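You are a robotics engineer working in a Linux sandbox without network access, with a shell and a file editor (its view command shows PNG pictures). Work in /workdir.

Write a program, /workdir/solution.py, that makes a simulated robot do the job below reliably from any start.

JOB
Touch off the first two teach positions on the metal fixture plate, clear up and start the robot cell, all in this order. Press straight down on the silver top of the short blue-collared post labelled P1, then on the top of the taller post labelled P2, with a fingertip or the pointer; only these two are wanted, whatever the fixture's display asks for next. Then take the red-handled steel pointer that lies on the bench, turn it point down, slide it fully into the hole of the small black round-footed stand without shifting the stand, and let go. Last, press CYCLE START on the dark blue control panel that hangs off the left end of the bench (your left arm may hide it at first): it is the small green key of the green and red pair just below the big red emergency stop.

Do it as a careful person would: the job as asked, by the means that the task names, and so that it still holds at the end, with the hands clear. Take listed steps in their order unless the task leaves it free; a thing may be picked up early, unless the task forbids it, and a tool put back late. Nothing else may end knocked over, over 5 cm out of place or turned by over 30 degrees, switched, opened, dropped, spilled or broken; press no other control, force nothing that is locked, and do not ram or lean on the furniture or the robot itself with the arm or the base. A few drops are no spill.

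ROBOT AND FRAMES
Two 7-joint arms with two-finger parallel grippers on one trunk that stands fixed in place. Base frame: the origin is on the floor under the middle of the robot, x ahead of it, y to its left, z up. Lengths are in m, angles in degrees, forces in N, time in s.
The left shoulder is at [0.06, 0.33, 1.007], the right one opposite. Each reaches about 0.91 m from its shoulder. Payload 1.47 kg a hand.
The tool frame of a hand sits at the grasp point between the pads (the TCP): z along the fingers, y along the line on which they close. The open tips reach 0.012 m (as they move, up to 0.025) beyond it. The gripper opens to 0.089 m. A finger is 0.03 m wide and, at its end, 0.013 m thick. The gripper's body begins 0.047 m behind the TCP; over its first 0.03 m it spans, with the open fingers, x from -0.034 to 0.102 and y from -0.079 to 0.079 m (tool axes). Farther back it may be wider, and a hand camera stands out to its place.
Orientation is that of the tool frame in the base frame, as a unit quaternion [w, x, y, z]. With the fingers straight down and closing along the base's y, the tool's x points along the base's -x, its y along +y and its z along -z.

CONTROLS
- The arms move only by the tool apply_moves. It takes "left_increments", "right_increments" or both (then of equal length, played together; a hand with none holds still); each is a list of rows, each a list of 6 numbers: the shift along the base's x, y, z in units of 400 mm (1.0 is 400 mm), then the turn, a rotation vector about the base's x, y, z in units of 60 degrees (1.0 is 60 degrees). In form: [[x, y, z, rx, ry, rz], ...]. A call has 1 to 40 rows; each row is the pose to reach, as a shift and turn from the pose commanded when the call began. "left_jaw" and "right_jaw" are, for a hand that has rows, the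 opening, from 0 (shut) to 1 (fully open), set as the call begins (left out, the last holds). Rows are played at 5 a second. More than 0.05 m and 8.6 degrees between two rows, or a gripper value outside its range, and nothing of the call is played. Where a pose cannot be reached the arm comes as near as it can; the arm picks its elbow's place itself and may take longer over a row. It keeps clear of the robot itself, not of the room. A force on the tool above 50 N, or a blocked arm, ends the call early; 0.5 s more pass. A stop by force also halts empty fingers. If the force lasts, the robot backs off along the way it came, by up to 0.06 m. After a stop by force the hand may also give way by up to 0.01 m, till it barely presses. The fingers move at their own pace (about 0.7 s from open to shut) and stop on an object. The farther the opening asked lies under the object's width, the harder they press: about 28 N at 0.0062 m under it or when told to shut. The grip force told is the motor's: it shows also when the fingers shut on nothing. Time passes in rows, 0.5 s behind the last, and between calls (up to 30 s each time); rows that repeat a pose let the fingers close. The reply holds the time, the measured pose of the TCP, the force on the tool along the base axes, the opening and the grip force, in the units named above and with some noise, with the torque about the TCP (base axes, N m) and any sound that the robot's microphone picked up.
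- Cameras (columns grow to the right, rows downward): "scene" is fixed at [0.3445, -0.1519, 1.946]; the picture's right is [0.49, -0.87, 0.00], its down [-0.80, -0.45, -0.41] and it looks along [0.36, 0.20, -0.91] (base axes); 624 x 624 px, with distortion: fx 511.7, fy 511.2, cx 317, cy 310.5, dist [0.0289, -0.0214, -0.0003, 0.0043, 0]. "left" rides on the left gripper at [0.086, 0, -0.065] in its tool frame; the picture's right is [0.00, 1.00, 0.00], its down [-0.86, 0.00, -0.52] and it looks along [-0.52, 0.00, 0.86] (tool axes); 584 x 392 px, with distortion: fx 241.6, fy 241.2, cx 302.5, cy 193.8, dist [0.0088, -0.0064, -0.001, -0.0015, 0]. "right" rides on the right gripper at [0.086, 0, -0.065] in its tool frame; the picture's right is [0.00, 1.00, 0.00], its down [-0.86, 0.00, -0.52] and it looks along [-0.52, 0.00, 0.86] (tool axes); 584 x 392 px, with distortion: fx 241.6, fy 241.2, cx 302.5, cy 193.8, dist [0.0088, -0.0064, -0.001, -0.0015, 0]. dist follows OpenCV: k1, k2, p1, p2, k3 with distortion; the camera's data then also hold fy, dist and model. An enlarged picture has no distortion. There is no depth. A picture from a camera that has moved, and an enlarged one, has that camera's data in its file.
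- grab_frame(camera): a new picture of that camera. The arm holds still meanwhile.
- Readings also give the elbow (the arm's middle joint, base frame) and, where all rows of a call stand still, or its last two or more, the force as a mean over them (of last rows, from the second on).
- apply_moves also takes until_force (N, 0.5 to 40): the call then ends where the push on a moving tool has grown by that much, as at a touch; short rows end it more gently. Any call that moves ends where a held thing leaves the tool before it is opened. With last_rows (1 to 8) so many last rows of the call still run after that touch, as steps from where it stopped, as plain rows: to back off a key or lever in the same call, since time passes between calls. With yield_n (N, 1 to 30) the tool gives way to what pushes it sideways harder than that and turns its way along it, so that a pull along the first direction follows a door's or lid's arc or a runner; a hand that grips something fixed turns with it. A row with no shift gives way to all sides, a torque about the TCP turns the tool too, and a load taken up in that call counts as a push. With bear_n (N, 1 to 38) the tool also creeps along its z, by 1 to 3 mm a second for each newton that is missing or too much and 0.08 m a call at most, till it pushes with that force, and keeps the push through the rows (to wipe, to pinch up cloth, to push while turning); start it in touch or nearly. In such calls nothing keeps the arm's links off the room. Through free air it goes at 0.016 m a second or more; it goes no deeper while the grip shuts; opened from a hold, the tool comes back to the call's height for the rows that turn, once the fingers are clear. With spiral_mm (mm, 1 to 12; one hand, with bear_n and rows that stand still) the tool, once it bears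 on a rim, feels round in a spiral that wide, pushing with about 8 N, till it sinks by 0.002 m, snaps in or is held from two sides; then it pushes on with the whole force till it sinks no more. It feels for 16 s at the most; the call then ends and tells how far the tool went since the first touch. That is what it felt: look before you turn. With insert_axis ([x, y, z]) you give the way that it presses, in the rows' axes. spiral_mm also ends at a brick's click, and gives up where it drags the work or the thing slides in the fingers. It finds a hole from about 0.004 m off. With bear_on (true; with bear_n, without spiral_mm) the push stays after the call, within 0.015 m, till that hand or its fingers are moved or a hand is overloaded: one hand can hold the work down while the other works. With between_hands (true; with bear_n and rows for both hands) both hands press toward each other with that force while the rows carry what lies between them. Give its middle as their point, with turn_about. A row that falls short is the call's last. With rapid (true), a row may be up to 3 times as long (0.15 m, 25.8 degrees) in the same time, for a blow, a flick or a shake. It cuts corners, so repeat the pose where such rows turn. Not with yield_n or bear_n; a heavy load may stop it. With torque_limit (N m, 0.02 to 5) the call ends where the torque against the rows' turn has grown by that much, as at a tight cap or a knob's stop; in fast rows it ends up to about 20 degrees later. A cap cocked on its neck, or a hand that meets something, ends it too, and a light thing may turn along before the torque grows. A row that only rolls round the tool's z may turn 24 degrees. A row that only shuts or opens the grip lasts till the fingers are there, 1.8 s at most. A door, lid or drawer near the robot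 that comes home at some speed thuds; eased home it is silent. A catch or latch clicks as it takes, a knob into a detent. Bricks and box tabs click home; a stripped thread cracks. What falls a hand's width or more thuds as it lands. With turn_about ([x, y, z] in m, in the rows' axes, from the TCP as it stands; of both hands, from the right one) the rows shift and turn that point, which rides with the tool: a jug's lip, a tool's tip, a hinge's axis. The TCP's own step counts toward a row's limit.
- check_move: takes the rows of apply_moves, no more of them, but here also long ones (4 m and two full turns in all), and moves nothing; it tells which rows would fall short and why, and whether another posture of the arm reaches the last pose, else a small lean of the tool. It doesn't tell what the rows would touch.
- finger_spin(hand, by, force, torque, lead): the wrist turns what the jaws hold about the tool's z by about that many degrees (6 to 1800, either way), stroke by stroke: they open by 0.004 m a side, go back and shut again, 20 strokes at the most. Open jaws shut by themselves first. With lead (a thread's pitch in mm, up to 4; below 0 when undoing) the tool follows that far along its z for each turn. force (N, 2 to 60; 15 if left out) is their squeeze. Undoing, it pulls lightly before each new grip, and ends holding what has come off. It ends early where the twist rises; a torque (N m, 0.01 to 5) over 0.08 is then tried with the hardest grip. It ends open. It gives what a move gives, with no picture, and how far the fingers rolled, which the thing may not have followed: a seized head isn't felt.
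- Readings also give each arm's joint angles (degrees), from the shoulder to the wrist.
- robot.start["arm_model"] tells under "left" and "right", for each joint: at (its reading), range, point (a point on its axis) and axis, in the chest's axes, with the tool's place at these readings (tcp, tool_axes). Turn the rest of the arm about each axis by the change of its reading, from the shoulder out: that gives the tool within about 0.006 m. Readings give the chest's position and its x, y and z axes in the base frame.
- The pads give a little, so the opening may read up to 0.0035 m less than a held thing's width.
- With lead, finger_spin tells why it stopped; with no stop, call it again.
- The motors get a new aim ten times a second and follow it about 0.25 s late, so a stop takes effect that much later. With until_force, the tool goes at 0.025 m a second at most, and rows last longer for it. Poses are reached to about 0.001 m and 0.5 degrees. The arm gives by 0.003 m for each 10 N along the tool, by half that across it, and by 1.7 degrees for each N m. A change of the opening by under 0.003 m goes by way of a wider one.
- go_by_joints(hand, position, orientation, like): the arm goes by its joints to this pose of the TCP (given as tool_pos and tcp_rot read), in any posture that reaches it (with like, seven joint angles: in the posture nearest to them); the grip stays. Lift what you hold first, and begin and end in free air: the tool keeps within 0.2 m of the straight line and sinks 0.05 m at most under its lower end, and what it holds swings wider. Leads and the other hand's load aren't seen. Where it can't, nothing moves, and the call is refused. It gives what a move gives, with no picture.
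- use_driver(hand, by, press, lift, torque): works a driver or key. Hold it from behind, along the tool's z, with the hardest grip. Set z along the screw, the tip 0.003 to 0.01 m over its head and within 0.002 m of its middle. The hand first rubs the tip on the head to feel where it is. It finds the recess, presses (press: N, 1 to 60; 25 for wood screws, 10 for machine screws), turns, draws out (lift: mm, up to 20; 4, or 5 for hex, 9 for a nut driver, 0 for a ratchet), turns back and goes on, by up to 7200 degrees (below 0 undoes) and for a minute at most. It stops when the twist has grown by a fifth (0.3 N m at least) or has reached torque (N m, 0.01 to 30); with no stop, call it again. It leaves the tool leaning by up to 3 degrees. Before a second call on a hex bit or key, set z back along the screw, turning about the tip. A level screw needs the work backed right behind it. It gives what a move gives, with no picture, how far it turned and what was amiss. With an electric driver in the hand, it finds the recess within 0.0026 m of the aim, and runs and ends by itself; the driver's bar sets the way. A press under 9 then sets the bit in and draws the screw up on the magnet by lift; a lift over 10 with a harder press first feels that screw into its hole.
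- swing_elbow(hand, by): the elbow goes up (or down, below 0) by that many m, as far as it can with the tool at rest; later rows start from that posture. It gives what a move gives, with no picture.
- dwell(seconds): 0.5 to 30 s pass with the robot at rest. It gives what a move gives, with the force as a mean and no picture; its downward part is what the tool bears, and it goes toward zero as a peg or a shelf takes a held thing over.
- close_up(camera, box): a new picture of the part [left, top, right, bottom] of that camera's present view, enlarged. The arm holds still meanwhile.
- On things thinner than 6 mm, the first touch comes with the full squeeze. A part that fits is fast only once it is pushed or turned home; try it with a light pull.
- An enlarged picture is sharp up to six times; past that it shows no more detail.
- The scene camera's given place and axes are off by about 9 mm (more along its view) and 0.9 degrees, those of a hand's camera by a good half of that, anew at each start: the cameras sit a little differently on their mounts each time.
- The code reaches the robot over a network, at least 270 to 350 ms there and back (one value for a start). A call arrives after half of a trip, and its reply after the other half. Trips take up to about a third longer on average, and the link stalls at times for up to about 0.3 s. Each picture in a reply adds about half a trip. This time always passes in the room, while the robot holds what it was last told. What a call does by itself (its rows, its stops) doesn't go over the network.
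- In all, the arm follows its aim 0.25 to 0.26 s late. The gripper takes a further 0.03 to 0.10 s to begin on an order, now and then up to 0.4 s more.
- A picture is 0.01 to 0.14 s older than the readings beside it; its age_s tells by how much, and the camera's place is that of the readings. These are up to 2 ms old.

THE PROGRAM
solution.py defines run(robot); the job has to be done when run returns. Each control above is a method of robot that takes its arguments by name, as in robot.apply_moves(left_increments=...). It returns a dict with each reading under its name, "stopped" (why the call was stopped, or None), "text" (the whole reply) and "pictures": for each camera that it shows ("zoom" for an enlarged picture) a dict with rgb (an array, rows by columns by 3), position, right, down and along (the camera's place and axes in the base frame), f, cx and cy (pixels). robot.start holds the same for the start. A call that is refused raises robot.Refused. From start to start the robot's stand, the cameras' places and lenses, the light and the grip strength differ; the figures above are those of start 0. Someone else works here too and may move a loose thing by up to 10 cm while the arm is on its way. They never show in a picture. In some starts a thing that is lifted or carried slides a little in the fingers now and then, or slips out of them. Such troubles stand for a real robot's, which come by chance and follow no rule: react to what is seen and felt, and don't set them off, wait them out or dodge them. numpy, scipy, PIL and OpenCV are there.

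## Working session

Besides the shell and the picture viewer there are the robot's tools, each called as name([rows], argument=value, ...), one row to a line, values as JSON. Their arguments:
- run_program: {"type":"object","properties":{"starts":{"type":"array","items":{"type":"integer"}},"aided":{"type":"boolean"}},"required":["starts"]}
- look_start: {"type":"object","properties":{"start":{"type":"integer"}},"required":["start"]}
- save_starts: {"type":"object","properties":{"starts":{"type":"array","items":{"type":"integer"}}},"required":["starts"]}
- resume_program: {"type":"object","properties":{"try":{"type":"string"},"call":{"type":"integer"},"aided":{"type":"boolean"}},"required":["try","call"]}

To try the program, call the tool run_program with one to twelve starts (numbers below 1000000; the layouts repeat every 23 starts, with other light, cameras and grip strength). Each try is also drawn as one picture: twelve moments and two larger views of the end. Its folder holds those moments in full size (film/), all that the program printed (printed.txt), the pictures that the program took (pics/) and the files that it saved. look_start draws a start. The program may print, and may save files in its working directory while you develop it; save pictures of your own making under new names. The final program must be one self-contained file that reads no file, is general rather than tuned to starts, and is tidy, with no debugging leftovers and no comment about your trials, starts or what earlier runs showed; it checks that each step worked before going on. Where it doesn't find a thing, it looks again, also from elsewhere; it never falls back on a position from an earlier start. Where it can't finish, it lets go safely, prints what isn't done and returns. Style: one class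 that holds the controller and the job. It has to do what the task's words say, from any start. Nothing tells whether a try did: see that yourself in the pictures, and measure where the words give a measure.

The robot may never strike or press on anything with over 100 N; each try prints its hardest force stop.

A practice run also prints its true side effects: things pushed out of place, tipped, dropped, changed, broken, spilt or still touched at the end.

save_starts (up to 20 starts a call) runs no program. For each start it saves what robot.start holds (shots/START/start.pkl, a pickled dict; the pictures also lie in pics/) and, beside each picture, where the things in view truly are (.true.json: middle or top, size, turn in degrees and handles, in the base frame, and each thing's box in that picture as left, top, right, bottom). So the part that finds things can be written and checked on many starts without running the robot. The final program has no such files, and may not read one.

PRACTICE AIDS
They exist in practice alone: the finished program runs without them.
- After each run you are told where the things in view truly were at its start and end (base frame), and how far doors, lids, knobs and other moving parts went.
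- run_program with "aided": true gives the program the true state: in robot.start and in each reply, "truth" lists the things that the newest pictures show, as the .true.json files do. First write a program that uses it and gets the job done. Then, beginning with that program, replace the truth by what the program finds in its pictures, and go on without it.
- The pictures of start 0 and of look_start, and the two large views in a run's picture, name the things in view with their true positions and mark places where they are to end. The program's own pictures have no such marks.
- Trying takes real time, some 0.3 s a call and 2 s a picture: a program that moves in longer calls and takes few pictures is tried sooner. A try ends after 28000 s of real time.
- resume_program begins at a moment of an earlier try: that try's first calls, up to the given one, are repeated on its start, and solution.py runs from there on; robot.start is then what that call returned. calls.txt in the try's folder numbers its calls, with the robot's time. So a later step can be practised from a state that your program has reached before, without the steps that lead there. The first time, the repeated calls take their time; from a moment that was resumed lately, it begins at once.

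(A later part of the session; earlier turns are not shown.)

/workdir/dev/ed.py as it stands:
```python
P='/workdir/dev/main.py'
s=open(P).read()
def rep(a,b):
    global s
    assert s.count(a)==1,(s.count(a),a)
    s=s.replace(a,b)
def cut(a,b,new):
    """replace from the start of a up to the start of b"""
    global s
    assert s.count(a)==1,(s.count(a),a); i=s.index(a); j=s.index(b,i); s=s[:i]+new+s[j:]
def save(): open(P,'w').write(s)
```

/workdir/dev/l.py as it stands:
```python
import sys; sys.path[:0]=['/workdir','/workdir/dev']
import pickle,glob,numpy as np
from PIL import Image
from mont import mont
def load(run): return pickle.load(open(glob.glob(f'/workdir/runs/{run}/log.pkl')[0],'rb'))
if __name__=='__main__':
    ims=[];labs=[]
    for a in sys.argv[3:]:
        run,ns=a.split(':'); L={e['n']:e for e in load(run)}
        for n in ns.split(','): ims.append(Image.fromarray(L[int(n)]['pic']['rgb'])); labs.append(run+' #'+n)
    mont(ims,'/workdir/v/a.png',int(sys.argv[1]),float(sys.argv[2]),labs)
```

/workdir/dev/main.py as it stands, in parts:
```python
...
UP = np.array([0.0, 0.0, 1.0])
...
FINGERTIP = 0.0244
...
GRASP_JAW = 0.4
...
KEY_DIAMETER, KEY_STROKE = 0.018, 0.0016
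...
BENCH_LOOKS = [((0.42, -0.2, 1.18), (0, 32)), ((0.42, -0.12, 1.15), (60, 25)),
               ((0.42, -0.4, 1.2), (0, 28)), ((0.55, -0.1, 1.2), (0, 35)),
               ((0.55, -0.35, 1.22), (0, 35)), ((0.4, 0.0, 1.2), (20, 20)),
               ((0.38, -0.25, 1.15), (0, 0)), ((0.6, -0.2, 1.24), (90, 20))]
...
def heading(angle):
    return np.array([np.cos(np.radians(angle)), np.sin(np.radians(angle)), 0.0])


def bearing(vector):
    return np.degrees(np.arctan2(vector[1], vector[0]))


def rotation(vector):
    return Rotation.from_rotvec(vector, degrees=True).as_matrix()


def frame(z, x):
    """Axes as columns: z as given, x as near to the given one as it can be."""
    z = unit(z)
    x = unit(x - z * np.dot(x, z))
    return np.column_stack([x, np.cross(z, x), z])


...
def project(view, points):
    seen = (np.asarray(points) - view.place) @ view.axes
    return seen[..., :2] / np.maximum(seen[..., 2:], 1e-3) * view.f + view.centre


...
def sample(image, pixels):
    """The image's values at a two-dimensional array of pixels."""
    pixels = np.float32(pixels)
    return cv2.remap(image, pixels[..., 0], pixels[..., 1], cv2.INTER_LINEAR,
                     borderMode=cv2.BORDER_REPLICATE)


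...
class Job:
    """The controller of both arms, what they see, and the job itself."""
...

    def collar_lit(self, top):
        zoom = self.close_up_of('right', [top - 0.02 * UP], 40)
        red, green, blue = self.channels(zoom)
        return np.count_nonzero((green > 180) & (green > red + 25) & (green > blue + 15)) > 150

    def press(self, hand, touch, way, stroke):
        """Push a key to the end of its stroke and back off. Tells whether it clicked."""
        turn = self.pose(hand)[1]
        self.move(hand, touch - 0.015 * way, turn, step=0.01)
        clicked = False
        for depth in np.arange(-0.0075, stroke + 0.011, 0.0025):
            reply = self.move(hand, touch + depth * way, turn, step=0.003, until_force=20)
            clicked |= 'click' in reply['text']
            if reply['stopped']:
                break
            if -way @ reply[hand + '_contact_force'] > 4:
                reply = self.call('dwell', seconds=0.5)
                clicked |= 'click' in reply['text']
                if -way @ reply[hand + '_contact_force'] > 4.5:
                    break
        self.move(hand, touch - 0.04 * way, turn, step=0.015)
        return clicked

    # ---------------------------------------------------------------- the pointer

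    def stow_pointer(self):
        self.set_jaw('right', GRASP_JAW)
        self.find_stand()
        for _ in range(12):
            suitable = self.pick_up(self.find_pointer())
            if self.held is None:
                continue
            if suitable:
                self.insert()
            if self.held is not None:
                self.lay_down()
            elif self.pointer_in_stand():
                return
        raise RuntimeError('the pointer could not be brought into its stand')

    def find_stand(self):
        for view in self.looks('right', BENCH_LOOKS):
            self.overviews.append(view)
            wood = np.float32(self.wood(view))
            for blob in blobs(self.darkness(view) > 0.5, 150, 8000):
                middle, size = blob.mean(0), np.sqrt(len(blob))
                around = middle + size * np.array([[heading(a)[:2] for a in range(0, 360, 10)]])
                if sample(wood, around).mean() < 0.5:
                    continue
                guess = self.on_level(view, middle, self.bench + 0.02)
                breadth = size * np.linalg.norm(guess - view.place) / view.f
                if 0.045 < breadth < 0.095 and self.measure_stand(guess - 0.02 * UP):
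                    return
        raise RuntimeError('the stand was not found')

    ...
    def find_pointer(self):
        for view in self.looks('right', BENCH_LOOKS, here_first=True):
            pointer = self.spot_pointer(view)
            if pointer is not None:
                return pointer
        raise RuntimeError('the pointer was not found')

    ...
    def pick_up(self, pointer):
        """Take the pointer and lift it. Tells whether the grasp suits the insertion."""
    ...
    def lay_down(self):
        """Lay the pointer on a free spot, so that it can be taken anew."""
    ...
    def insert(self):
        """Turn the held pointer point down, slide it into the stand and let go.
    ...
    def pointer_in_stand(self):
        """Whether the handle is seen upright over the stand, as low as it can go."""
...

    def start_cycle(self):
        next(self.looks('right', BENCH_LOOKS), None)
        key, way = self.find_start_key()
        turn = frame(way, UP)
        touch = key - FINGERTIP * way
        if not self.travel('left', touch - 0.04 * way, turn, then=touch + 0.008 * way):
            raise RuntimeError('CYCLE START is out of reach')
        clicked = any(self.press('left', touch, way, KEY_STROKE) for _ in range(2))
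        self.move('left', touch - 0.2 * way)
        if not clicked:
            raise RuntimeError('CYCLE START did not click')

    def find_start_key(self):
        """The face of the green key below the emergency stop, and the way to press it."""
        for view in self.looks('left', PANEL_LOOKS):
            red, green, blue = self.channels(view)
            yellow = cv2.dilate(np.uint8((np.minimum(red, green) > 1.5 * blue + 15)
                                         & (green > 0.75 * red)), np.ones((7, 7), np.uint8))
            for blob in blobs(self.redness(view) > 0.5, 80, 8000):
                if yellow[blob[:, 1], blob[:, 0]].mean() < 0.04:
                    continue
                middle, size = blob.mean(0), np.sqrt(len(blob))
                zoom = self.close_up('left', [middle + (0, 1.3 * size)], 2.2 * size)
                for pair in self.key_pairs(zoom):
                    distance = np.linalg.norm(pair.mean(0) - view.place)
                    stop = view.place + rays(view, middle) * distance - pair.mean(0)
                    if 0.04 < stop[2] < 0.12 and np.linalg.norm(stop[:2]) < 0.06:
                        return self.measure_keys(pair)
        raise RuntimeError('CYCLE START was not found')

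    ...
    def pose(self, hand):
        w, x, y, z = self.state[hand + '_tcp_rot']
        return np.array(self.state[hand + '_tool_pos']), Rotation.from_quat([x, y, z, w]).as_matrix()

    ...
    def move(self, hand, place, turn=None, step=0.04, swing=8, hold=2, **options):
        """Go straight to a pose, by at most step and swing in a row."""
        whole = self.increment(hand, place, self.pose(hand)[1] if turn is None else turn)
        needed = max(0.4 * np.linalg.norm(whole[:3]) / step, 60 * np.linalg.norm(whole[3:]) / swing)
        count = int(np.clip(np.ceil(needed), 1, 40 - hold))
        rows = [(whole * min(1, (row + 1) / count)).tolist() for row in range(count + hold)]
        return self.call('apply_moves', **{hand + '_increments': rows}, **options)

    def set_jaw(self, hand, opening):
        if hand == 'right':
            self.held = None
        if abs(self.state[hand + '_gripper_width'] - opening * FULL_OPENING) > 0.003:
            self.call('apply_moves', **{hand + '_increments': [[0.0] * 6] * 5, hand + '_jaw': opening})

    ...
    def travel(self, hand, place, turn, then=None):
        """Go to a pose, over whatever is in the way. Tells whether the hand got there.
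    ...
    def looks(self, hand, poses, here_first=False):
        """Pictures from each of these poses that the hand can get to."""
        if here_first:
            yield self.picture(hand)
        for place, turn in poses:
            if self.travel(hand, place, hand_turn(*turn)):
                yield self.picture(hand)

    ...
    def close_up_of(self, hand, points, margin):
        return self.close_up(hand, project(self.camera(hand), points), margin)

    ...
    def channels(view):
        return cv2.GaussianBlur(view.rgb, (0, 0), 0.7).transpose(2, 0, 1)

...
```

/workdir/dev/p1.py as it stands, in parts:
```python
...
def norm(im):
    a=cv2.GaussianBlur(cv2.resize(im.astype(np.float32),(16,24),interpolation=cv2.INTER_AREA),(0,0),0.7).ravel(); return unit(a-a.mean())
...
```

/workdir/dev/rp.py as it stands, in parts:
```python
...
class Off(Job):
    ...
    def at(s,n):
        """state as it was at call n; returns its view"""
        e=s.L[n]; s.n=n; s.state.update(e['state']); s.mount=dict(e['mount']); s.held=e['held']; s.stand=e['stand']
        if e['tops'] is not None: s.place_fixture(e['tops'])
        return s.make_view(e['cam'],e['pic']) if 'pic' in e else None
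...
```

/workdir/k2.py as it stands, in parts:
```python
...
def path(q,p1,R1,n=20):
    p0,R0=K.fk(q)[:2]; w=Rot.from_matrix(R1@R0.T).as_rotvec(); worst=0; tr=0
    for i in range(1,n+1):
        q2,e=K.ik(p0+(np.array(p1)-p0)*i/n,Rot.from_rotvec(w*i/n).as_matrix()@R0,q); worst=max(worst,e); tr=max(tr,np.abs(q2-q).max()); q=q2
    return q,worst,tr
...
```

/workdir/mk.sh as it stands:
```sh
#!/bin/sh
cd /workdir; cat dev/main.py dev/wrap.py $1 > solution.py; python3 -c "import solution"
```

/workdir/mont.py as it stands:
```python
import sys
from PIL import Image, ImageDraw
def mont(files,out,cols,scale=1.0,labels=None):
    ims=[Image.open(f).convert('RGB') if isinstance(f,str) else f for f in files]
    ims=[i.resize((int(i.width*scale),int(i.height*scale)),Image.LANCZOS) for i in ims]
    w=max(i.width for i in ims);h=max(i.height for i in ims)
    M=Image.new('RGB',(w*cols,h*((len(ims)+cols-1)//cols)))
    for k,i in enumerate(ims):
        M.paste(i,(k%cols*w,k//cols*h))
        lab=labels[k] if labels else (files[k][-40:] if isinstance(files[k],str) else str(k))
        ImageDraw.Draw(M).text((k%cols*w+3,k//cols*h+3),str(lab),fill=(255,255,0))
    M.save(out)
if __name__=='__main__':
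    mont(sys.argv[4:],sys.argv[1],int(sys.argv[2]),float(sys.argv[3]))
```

```bash
cd /workdir; python3 dev/sm.py 011; tail -17 runs/011_start10/trace.txt | cut -c1-200; python3 - <<'E'
import sys; sys.path[:0]=['dev']
from l import load
for r in ('011_start10','011_start7','009_start3'):
  L=load(r)
  for e in L[-6:-2]:
    s=e['state']; print(r,e['n'],s['left_tool_pos'],s['left_contact_force'],s.get('left_mean force'),s['left_wrist_torque'],s['left_joint angles'],s['left_tcp_rot'])
E
```

```text
011_start10 124 F10 prT DARK prT DARK A((40,1,0.038),T) pickT mhT mhT hovT inT STT STOP#122 prT | Done:
011_start11 125 F6 prT DARK prT A((40,1,0.038),T) pickT mhT mhT hovT inT STT prT | Done:
011_start2 141 F8 prT prT A((40,1,0.038),T) pickT mhT mhT hovT inT STT prT | Done:
011_start7 125 F11 prT prT A((40,1,0.038),T) pickT mhT mhT hovT inT STT prT | Done:
011_start8 127 F14 prT prT A((40,1,0.038),T) pickT mhT mhT hovT inT STT prT | Done:
011_start9 216 F16 prT prT msF A((40,1,0.038),T) pickT THUD#74 LOST#75 STOP#75 STF A((0,1,0.055),F) LOST#98 STOP#98 pickF A((0,1,0.055),F) pickF A((0,1,0.04),F) pickF A((0,1,0.085),F) pickF A((0,1,0.025),F) pickF A((0,1,0.055),F) pickF LAY A((40,1,0.038),T) pickT mhT mhT hovT inT STT prT | Done:
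 =find_start_key ([0.8254, 0.2252, 1.1186],[0.8992, -0.4376, 0.0])
 travel left [0.7675, 0.2534, 1.1186] R(-26,90,-26)
  =in_reach True
  #114 t207 apply_moves l [0.768, 0.2524, 1.1176] F[0.1, -0.4, 0.3] w0.0001 el1.07 j7 -106
 =travel True
 press left [0.8035, 0.2359, 1.1186] [0.8992, -0.4376, 0.0] 0.0016
  #115 t209 apply_moves l [0.79, 0.2433, 1.1193] F[0.5, 0.1, -0.8] w0.0001 el1.07 j7 -106
  #116 t211 apply_moves l [0.7972, 0.2391, 1.1185] F[0.1, -1.0, 0.8] w0.0001 el1.07 j7 -105
  #117 t212 apply_moves l [0.7981, 0.2386, 1.1186] F[-0.9, 0.3, -0.5] w0.0001 el1.07 j7 -105
  #118 t214 apply_moves l [0.8015, 0.2373, 1.1183] F[0.5, -0.1, -0.5] w0.0001 el1.08 j7 -105
  #119 t216 apply_moves l [0.8033, 0.2365, 1.1196] F[-0.6, -0.6, -0.1] w0.0001 el1.08 j7 -105
  #120 t217 apply_moves l [0.8054, 0.2341, 1.1183] F[-0.4, -0.4, -0.7] w0.0001 el1.08 j7 -105
  #121 t219 apply_moves l [0.8069, 0.2338, 1.1187] F[-1.0, 1.0, -0.8] w0.0001 el1.08 j7 -105 <click>
  #122 t220 apply_moves l [0.8076, 0.235, 1.1192] F[-0.7, 1.2, -0.4] w0.0001 el1.08 j7 -105 STOP stopped in row 3 (left hand): the force on the tool passed its limit a <click>
  #123 t222 apply_moves l [0.7691, 0.2527, 1.118] F[-0.2, 0.6, -1.1] w0.0001 el1.07 j7 -104
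 =press True
 #124 t224 apply_moves l [0.6216, 0.3243, 1.1189] F[0.9, 0.3, 0.5] w0.0001 el1.07 j7 -103
011_start10 119 [0.8033, 0.2365, 1.1196] [-0.6, -0.6, -0.1] [-0.16, -0.03, 0.06] [0.0, -0.03, 0.01] [132.3, -77.9, -80.2, 99.7, 27.2, -29.1, -105.2] [0.159, 0.689, -0.157, 0.689]
011_start10 120 [0.8054, 0.2341, 1.1183] [-0.4, -0.4, -0.7] [0.26, -0.46, 0.01] [0.01, -0.03, -0.01] [132.8, -78.0, -80.4, 99.2, 27.0, -29.0, -105.2] [0.158, 0.689, -0.157, 0.689]
011_start10 121 [0.8069, 0.2338, 1.1187] [-1.0, 1.0, -0.8] [-2.98, 1.14, -0.31] [0.03, 0.02, -0.03] [133.1, -77.8, -80.5, 98.7, 27.0, -28.8, -105.1] [0.159, 0.689, -0.157, 0.689]
011_start10 122 [0.8076, 0.235, 1.1192] [-0.7, 1.2, -0.4] [-2.98, 1.14, -0.31] [0.0, -0.02, 0.04] [133.1, -77.7, -80.6, 98.5, 27.0, -28.7, -105.0] [0.158, 0.689, -0.157, 0.689]
011_start7 120 [0.8078, 0.2357, 1.1171] [-10.7, 4.0, 0.3] [-2.64, 1.63, 0.28] [-0.05, -0.06, -0.06] [131.5, -71.9, -88.6, 100.5, 14.4, -25.2, -85.8] [0.164, 0.689, -0.164, 0.687]
011_start7 121 [0.8082, 0.2355, 1.1171] [-1.8, 0.8, 0.2] [-2.61, 1.64, 0.02] [0.03, -0.01, 0.05] [131.6, -71.8, -88.6, 100.3, 14.5, -25.1, -85.8] [0.164, 0.689, -0.164, 0.687]
011_start7 122 [0.8084, 0.2352, 1.117] [-9.8, 4.0, -0.8] [-10.1, 4.29, -0.11] [0.0, 0.02, -0.03] [131.7, -71.8, -88.7, 100.2, 14.5, -25.1, -85.8] [0.163, 0.689, -0.163, 0.687]
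011_start7 123 [0.8084, 0.2352, 1.117] [-9.8, 4.6, -0.1] [-10.08, 4.23, -0.17] [0.0, -0.01, 0.01] [131.7, -71.8, -88.7, 100.2, 14.5, -25.1, -85.8] [0.164, 0.689, -0.164, 0.687]
009_start3 134 [0.8519, 0.2873, 1.1196] [0.9, 1.1, -0.7] [-0.14, -0.17, 0.25] [0.04, -0.04, -0.01] [133.4, -71.3, -93.1, 88.3, 10.5, -15.2, -81.1] [0.16, 0.691, -0.156, 0.688]
009_start3 135 [0.8553, 0.2863, 1.1189] [0.9, 0.4, 0.2] [0.17, -0.09, 0.15] [0.02, 0.01, 0.01] [134.2, -71.5, -93.3, 87.3, 10.4, -14.9, -81.1] [0.161, 0.69, -0.156, 0.688]
009_start3 136 [0.8562, 0.2856, 1.1191] [-0.3, 0.2, 0.4] [-0.14, -0.13, 0.17] [-0.04, -0.04, 0.0] [134.4, -71.4, -93.6, 87.0, 10.2, -14.8, -81.3] [0.157, 0.69, -0.159, 0.689]
009_start3 137 [0.8578, 0.2852, 1.1192] [-20.0, 5.9, 0.9] [-5.68, 1.63, 0.17] [0.04, 0.0, -0.1] [134.8, -71.5, -93.6, 86.5, 10.4, -14.5, -81.1] [0.16, 0.69, -0.157, 0.688]
```

```bash
cd /workdir; tail -12 runs/011_start10/calls.txt | head -3; cat > dev/t_key.py <<'E'

def run(robot):
    robot.start['pictures']={h:robot.grab_frame(camera=h)['pictures'][h] for h in ('left','right')}
    J=Job(robot); way=heading(-26); K=np.array([0.8282,0.225,1.118]); out=open('res.txt','w')
    for name,turn,tip in (('flat',frame(way,UP),(0,0,FINGERTIP)),('pitch',frame(way,UP)@rotation((0,-20,0)),(0.011,0,FINGERTIP+.0005)),('yaw',frame(way,UP)@rotation((10,0,0)),(0,0.006,FINGERTIP))):
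        touch=K-turn@np.array(tip)
        J.move('left',touch-0.03*way,turn)
        for step in (0.0002,0.0002,0.0002,0.0002,0.001,0.001,0.001,0.002,0.002,0.002):
            J.move('left',touch-0.005*way,turn,step=0.005); J.move('left',touch-0.002*way,turn,step=0.005)
            r=J.move('left',touch+0.005*way,turn,step=step,hold=3,until_force=30)
            print(name,step,round((J.pose('left')[0]-touch)@way*1000,1),'F',round(-way@r['left_contact_force'],1),r['text'].count('click'),(r['stopped'] or '')[:70],file=out)
        J.move('left',touch-0.03*way,turn)
    out.close()
E
./mk.sh dev/t_key.py
```

```text
138 205.5 s check_move
139 207.2 s apply_moves
140 209.1 s apply_moves
```

resume_program(try="011_start10", call=139, aided=true)

```text
start 10: the program ran to its end; ended at 461 s after 98 calls; force stops 0; side effects: none; picture: runs/012_start10/film.png
truly, at the start (base frame, m): touch pad one middle [0.595, -0.29, 0.921], slid to -0.0 (shut 0.0, open 0.005); touch pad two middle [0.735, -0.3, 1.021], slid to -0.0 (shut 0.0, open 0.005); teach pointer middle [0.43, -0.293, 0.859], turned 0.0 degrees; pointer stand top [0.6, -0.15, 0.854], turned -90.0 degrees; cycle start key middle [0.83, 0.224, 1.118], slid to -0.0 (shut 0.0, open 0.002); control emergency stop middle [0.795, 0.22, 1.192], slid to 0.0 (shut 0.0, open 0.006); letter u key middle [0.818, 0.199, 1.348], slid to -0.0 (shut 0.0, open 0.002); del key middle [0.823, 0.21, 1.297], slid to -0.0 (shut 0.0, open 0.002); letter n key middle [0.818, 0.199, 1.372], slid to -0.0 (shut 0.0, open 0.002); cycle stop key middle [0.818, 0.199, 1.118], slid to -0.0 (shut 0.0, open 0.002); letter g key middle [0.818, 0.199, 1.396], slid to -0.0 (shut 0.0, open 0.002); letter f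 key middle [0.829, 0.222, 1.396], slid to -0.0 (shut 0.0, open 0.002); fixture key middle [0.537, -0.39, 0.941], turned -3.0 degrees; fixture key switch middle [0.551, -0.39, 0.941], turned to 90.0 degrees (shut 0.0, open 90.0); space key middle [0.851, 0.267, 1.297], slid to -0.0 (shut 0.0, open 0.002); letter e key middle [0.84, 0.244, 1.396], slid to -0.0 (shut 0.0, open 0.002)
truly, at the end (base frame, m): touch pad one middle [0.595, -0.29, 0.921], slid to -0.0 (shut 0.0, open 0.005); touch pad two middle [0.735, -0.3, 1.021], slid to -0.0 (shut 0.0, open 0.005); teach pointer middle [0.598, -0.153, 0.926], turned 61.0 degrees; pointer stand top [0.6, -0.15, 0.854], turned -90.0 degrees; cycle start key middle [0.83, 0.224, 1.118], slid to -0.0 (shut 0.0, open 0.002); cycle stop key middle [0.818, 0.199, 1.118], slid to -0.0 (shut 0.0, open 0.002); control emergency stop middle [0.795, 0.22, 1.192], slid to 0.0 (shut 0.0, open 0.006); count zero key middle [0.858, 0.281, 1.15], slid to -0.0 (shut 0.0, open 0.002); setup key middle [0.849, 0.315, 1.1], turned -116.0 degrees; setup key ring middle [0.834, 0.322, 1.089], turned to 0.0 degrees (shut 0.0, open 360.0); alarm off button middle [0.838, 0.249, 1.04], slid to -0.0 (shut 0.0, open 0.004); setup key switch middle [0.861, 0.309, 1.1], turned to -0.0 degrees (shut 0.0, open 90.0); black spare setup key middle [0.834, 0.322, 1.07], turned to -0.0 degrees (shut 0.0, open 80.0); lower out button middle [0.853, 0.28, 1.04], slid to -0.0 (shut 0.0, open 0.004); reset key middle [0.855, 0.275, 1.195], slid to -0.0 (shut 0.0, open 0.002); feed stop key middle [0.87, 0.306, 1.15], slid to -0.0 (shut 0.0, open 0.002)
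truly, parts that move: touch pad one slides from 0 (shut) to 5 (open) mm: -0 at the start, -0 to 5 on the way, -0 at the end; touch pad two slides from 0 (shut) to 5 (open) mm: -0 at the start, -0 to 5 on the way, -0 at the end; cycle start key slides from 0 (shut) to 2 (open) mm: -0 at the start, -0 to 1.6 on the way, -0 at the end; control emergency stop slides from 0 (shut) to 6 (open) mm: 0 at the start, 0 to 0 on the way, 0 at the end; letter u key slides from 0 (shut) to 2 (open) mm: -0 at the start, -0 to -0 on the way, -0 at the end; del key slides from 0 (shut) to 2 (open) mm: -0 at the start, -0 to -0 on the way, -0 at the end; letter n key slides from 0 (shut) to 2 (open) mm: -0 at the start, -0 to -0 on the way, -0 at the end; cycle stop key slides from 0 (shut) to 2 (open) mm: -0 at the start, -0 to -0 on the way, -0 at the end
```

```bash
cd /workdir; cat runs/012*/res.txt
```

```text
flat 0.0002 2.2 F 9.0 4 
flat 0.0002 2.0 F 9.1 3 
flat 0.0002 2.4 F 9.0 2 
flat 0.0002 2.2 F 8.2 1 
flat 0.001 2.2 F 5.8 2 
flat 0.001 2.1 F 8.8 1 
flat 0.001 2.1 F 11.2 3 
flat 0.002 2.2 F 8.1 1 
flat 0.002 2.0 F 8.2 3 
flat 0.002 2.2 F 7.8 1 
pitch 0.0002 1.6 F 12.7 1 
pitch 0.0002 1.5 F 9.7 1 
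pitch 0.0002 1.6 F 13.3 1 
pitch 0.0002 1.4 F 5.6 1 
pitch 0.001 1.6 F 13.3 1 
pitch 0.001 1.7 F 13.5 2 
pitch 0.001 1.6 F 14.2 1 
pitch 0.002 1.7 F 13.4 2 
pitch 0.002 1.7 F 12.6 1 
pitch 0.002 1.8 F 12.6 1 
yaw 0.0002 2.6 F 5.6 1 
yaw 0.0002 2.5 F 7.1 2 
yaw 0.0002 2.7 F 7.7 1 
yaw 0.0002 2.4 F 4.7 1 
yaw 0.001 2.7 F 8.4 1 
yaw 0.001 2.5 F 8.2 1 
yaw 0.001 2.7 F 7.8 2 
yaw 0.002 2.4 F 6.7 1 
yaw 0.002 2.3 F 6.6 1 
yaw 0.002 2.6 F 6.1 1 
```

```bash
cd /workdir; grep -A1 "collar_lit \[" runs/011_start1[01]/trace.txt | grep close_up; sed -n '/^ pick_up/,/lay_down/p' runs/011_start9/trace.txt | grep -v "support\|in_reach\|close_up\|=travel T\|^ *spot_pointer\|find_pointer\|  approach \|^ pick_up\|seen_handle \[" | cut -c1-135 | sed -n '3,72p'
```

```text
runs/011_start10/trace.txt-  #41 t74 close_up
runs/011_start10/trace.txt-  #53 t96 close_up
runs/011_start11/trace.txt-  #42 t72 close_up
runs/011_start11/trace.txt-  #54 t93 close_up
    #65 t120 apply_moves r [0.4801, -0.2767, 0.9277] F[0.3, 0.3, 0.2] w0.036 el1.30 j7 -124
  =approach ((40,1,0.038),True)
  #66 t120 grab_frame TRUE [0.48, -0.243, 0.859] 0.0
  =spot_pointer ([0.48, -0.3146, 0.8574],[0.0054, 1.0, -0.0])
  #68 t123 apply_moves r [0.4807, -0.2763, 0.9112] F[-0.7, 0.3, -0.5] w0.036 el1.30 j7 -126
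  #69 t126 apply_moves r [0.4799, -0.2759, 0.8847] F[0.2, 1.0, 0.6] w0.036 el1.30 j7 -130
  #70 t128 apply_moves r [0.4805, -0.2761, 0.8785] F[0.1, -0.3, 1.1] w0.036 el1.30 j7 -131 STOP stopped in row 7 (right hand): the forc
  #71 t129 apply_moves r [0.479, -0.277, 0.88] F[-0.1, 0.1, 0.2] w0.036 el1.30 j7 -131
  #72 t132 apply_moves r [0.4792, -0.2771, 0.8801] F[1.1, -0.1, 0.2] w0.0181 el1.30 j7 -131
  #73 t134 apply_moves r [0.48, -0.2768, 0.9283] F[0.3, -0.3, -1.5] w0.0181 el1.30 j7 -124
 =pick_up True
 insert 
  =free_spot [0.46, -0.2, 0.8485]
  travel right [0.4399, -0.1895, 0.996] R(150,50,-30)
   #74 t138 apply_moves r [0.4604, -0.2322, 0.9634] F[-0.1, -0.7, -0.2] w0.0001 el1.29 j7 -112 <thud>
   #75 t139 apply_moves r [0.4604, -0.2321, 0.9632] F[0.2, -0.5, 0.0] w0.0001 el1.29 j7 -112 STOP stopped in row 1 (right hand): the he
  =travel False
 pointer_in_stand 
  #76 t141 apply_moves r [0.4604, -0.2322, 0.9632] F[-0.5, 0.6, 1.0] w0.036 el1.29 j7 -112
  travel right [0.5645, -0.0499, 1.0099] R(150,50,-30)
   #77 t144 apply_moves r [0.5651, -0.0487, 1.0104] F[0.1, 0.6, -0.3] w0.036 el1.28 j7 -72
   #78 t144 grab_frame TRUE [0.513, -0.219, 0.859] -161.0
  =seen_handle (([0.6511, -0.0999, 0.9999],R(60,0,0)),0)
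  travel right [0.5938, -0.0179, 1.0099] R(125,50,-55)
   #79 t148 apply_moves r [0.5929, -0.0197, 1.0094] F[-0.8, 0.2, 0.5] w0.036 el1.21 j7 -63
   #80 t148 grab_frame TRUE [0.513, -0.219, 0.859] -161.0
  =seen_handle (([0.6396, -0.108, 1.0002],R(35,1,-145)),0.01887)
  travel right [0.5515, -0.0911, 1.0099] R(175,50,-5)
   #81 t151 apply_moves r [0.5508, -0.0898, 1.009] F[-0.5, -0.8, 1.0] w0.036 el1.30 j7 -90
   #82 t151 grab_frame TRUE [0.513, -0.219, 0.859] -161.0
  =seen_handle (([0.65, -0.1123, 0.9725],R(85,72,85)),0.2115)
 =pointer_in_stand False
  #83 t151 grab_frame TRUE [0.513, -0.219, 0.859] -161.0
  travel right (0.42,-0.2,1.18) R(0,32,0)
   #84 t156 apply_moves r [0.5079, -0.1265, 1.0662] F[0.0, 0.0, -0.5] w0.036 el1.29 j7 -68
   #85 t159 apply_moves r [0.4639, -0.1646, 1.1232] F[-0.4, 0.1, -0.4] w0.036 el1.27 j7 -34
   #86 t162 apply_moves r [0.4199, -0.1996, 1.1804] F[-0.2, 0.7, 0.1] w0.036 el1.25 j7 8
  #87 t162 grab_frame TRUE [0.513, -0.219, 0.859] -161.0
  =spot_pointer ([0.5369, -0.2863, 0.8574],[-0.3147, 0.9492, -0.0])
   travel right [0.5196, -0.2341, 0.9229] R(108,0,-0)
    #89 t167 apply_moves r [0.4702, -0.2154, 1.0516] F[0.5, -0.5, 0.5] w0.036 el1.29 j7 -41
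    #90 t170 apply_moves r [0.5187, -0.2358, 0.9231] F[-0.4, 0.0, -0.9] w0.036 el1.30 j7 -96
  =approach ((0,1,0.055),False)
  #91 t170 grab_frame TRUE [0.513, -0.219, 0.859] -161.0
  =spot_pointer ([0.5368, -0.2868, 0.8574],[-0.3162, 0.9487, 0.0])
  #93 t173 apply_moves r [0.5192, -0.2343, 0.9081] F[0.7, -0.2, -0.2] w0.036 el1.30 j7 -96
  #94 t176 apply_moves r [0.5195, -0.2352, 0.8807] F[-0.2, -0.7, -0.2] w0.036 el1.29 j7 -96
  #95 t178 apply_moves r [0.5203, -0.2342, 0.8746] F[0.3, 0.3, 0.6] w0.036 el1.29 j7 -96 STOP stopped in row 6 (right hand): the force 
  #96 t179 apply_moves r [0.5189, -0.2342, 0.8759] F[0.5, -0.4, -0.5] w0.036 el1.29 j7 -95
  #97 t182 apply_moves r [0.519, -0.2342, 0.8759] F[0.0, -0.4, 0.0] w0.0175 el1.29 j7 -95
  #98 t184 apply_moves r [0.5191, -0.2354, 0.9262] F[0.3, -0.2, 0.0] w0.0 el1.30 j7 -96 STOP stopped in row 7 (right hand): the held th
 =pick_up False
  #99 t184 grab_frame TRUE [0.515, -0.218, 0.859] -162.0
  travel right (0.42,-0.2,1.18) R(0,32,0)
   #100 t188 apply_moves r [0.4699, -0.2171, 1.052] F[0.3, -0.1, 0.2] w0.0 el1.30 j7 -41
   #101 t191 apply_moves r [0.4205, -0.2003, 1.1821] F[-0.3, 0.2, -0.1] w0.0 el1.25 j7 9
  #102 t191 grab_frame TRUE [0.515, -0.218, 0.859] -162.0
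  =spot_pointer ([0.5389, -0.2859, 0.8574],[-0.3105, 0.9506, -0.0])
   travel right [0.5218, -0.2337, 0.9229] R(108,0,-0)
    #104 t196 apply_moves r [0.4711, -0.2181, 1.052] F[-0.3, -0.3, -1.0] w0.0 el1.30 j7 -40
    #105 t199 apply_moves r [0.5212, -0.2326, 0.9217] F[0.0, -0.7, -0.4] w0.0 el1.30 j7 -96
  =approach ((0,1,0.055),False)
  #106 t199 grab_frame TRUE [0.515, -0.218, 0.859] -162.0
 =pick_up False
  #107 t199 grab_frame TRUE [0.515, -0.218, 0.859] -162.0
  travel right (0.42,-0.2,1.18) R(0,32,0)
   #108 t204 apply_moves r [0.4706, -0.2144, 1.0527] F[0.3, -0.6, 0.0] w0.0 el1.30 j7 -40
   #109 t207 apply_moves r [0.4191, -0.203, 1.1781] F[-1.0, 0.1, 0.2] w0.0 el1.25 j7 9
  #110 t207 grab_frame TRUE [0.515, -0.218, 0.859] -162.0
  =spot_pointer ([0.5388, -0.2859, 0.8574],[-0.3094, 0.9509, -0.0])
```

```bash
cd /workdir; python3 dev/l.py 4 0.6 011_start10:41,53 011_start11:42,54; cat > dev/o5.py <<'E'
from rp import *
for r in sorted(glob.glob('/workdir/runs/011*')):
    J=Off(r.split('/')[-1]); o=[]
    for n,e in J.L.items():
        if 'collar_lit' in e['stack']:
            v=J.at(n); R,G,B=J.channels(v); m=(G>R+20)&(G>B+8)
            o.append((int(m.sum()),np.percentile(G[m],[50,90]).round(),np.median(v.rgb[m&(G>np.percentile(G[m],70))],0),int(((G>1.12*R+5)&(G>B+8)&(G>np.percentile(G,85))).sum())))
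    print(r[-7:],o)
J,=[Off('011_start10')]
for n in (23,29,30):
    v=J.at(n) 
    if v: R,G,B=J.channels(v); print(n,((G>1.12*R+5)&(G>B+8)&(G>np.percentile(G,85))).sum())
E
python3 dev/o5.py
```

```text
start10 [(2174, array([ 82., 170.]), array([112., 154., 116.], dtype=float32), 360), (2224, array([ 71., 170.]), array([108., 143., 109.], dtype=float32), 270)]
start11 [(2405, array([ 67., 164.]), array([ 99., 140., 102.], dtype=float32), 526), (4115, array([182., 255.]), array([223., 255., 218.], dtype=float32), 1207)]
_start2 [(4564, array([194., 255.]), array([159., 254., 178.], dtype=float32), 3431), (4334, array([207., 255.]), array([159., 255., 178.], dtype=float32), 3250)]
_start7 [(4443, array([193., 255.]), array([171., 255., 189.], dtype=float32), 3298), (4215, array([202., 255.]), array([165., 255., 182.], dtype=float32), 3213)]
_start8 [(4456, array([183., 240.]), array([211., 240., 218.], dtype=float32), 1171), (4380, array([190., 239.]), array([210., 239., 217.], dtype=float32), 1057)]
_start9 [(4869, array([179., 255.]), array([204., 255., 204.], dtype=float32), 3003), (4123, array([219., 255.]), array([195., 255., 195.], dtype=float32), 2908)]
```

View /workdir/v/a.png

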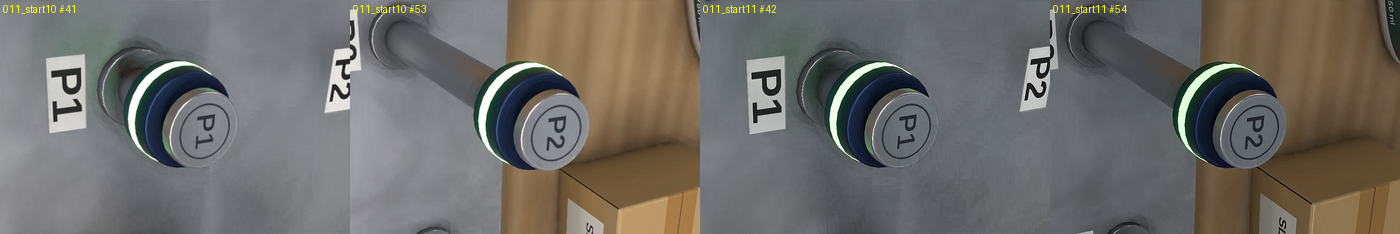

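```bash
cd /workdir; cat > dev/o5.py <<'E'
from rp import *
def ring(J,v,top):
    a=bearing(v.place-top); arc=np.array([heading(a+k) for k in range(-45,46,5)])
    pts=top+0.0165*arc-np.arange(0.012,0.034,0.001)[:,None,None]*UP
    g=np.median(sample(v.rgb[...,1],project(v,pts)),1); t=np.median(sample(v.rgb[...,1],project(v,top+0.006*arc[None])))
    return int(g.argmax())+12,int(g.max()),int(t)
for r in sorted(glob.glob('/workdir/runs/011*')):
    J=Off(r.split('/')[-1]); tops=J.L[J.last]['tops']; mount=J.L[J.last]['mount']
    ns=[n for n,e in J.L.items() if 'measure_posts' in e['stack'] and 'pic' in e][-2:]+[n for n,e in J.L.items() if 'collar_lit' in e['stack']]
    o=[]
    for k,n in enumerate(ns):
        J.L[n]['mount']=mount; o.append(ring(J,J.at(n),tops[k%2]))
    print(r[-7:],o)
E
python3 dev/o5.py
```

```text
start10 [(13, 72, 121), (32, 83, 144), (24, 255, 129), (22, 255, 141)]
start11 [(14, 69, 104), (33, 61, 106), (25, 254, 109), (26, 254, 104)]
_start2 [(29, 43, 78), (33, 53, 92), (25, 254, 88), (26, 254, 91)]
_start7 [(29, 49, 82), (33, 56, 99), (25, 255, 96), (25, 255, 98)]
_start8 [(29, 55, 97), (33, 71, 119), (24, 240, 102), (24, 239, 103)]
_start9 [(15, 62, 102), (33, 60, 105), (23, 254, 108), (25, 254, 107)]
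```

```bash
cd /workdir; python3 - <<'E'
import sys; sys.path[:0]=['dev']
from ed import *
cut("    def collar_lit(self, top):","    # ---------------------------------------------------------------- the pointer",'''    def collar_lit(self, top):
        """Whether the light band in a post's collar outshines its silver top."""
        zoom = self.close_up_of('right', [top - 0.02 * UP], 40)
        arc = np.array([heading(bearing(zoom.place - top) + angle) for angle in range(-45, 46, 5)])
        band = top + 0.0165 * arc - np.linspace(0.021, 0.029, 9)[:, None, None] * UP
        band, silver = [np.median(sample(zoom.rgb[..., 1], project(zoom, points)), axis=1).max()
                        for points in (band, top + 0.006 * arc[None])]
        return band > silver

    def press(self, hand, touch, way, stroke):
        """Push a key to the end of its stroke in one go and back off. Tells whether it clicked."""
        turn = self.pose(hand)[1]
        self.move(hand, touch - 0.015 * way, turn, step=0.01)
        reply = self.move(hand, touch + (stroke + 0.01) * way, turn, step=0.0015, until_force=7)
        self.move(hand, touch - 0.04 * way, turn, step=0.015)
        return 'click' in reply['text']

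''')
cut("    def stow_pointer(self):","    def find_stand(self):",'''    def stow_pointer(self):
        self.find_stand()
        for _ in range(16):
            self.set_jaw('right', GRASP_JAW)
            suitable = self.pick_up(self.find_pointer())
            if self.held is None:
                continue
            if suitable:
                self.insert()
            at_stand = np.linalg.norm((self.pose('right')[0] - self.stand)[:2]) < 0.14
            if self.held is not None:
                self.lay_down()
            elif at_stand and self.pointer_in_stand():
                return
        raise RuntimeError('the pointer could not be brought into its stand')

''')
cut("    def start_cycle(self):","    def find_start_key(self):",'''    def start_cycle(self):
        """Press the key with an edge of the shut fingers, turned a little from the red key."""
        next(self.looks('right', BENCH_LOOKS), None)
        for _ in range(3):
            key, way = self.find_start_key()
            turn = frame(heading(bearing(way) + 10), UP)
            touch = key - turn @ (0, 0.006, FINGERTIP)
            if not self.travel('left', touch - 0.04 * way, turn, then=touch + 0.008 * way):
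                continue
            clicked = self.press('left', touch, way, KEY_STROKE)
            self.move('left', touch - 0.2 * way)
            if clicked:
                return
        raise RuntimeError('CYCLE START could not be pressed')

''')
save()
E
./mk.sh
```

```text
(no output)
```

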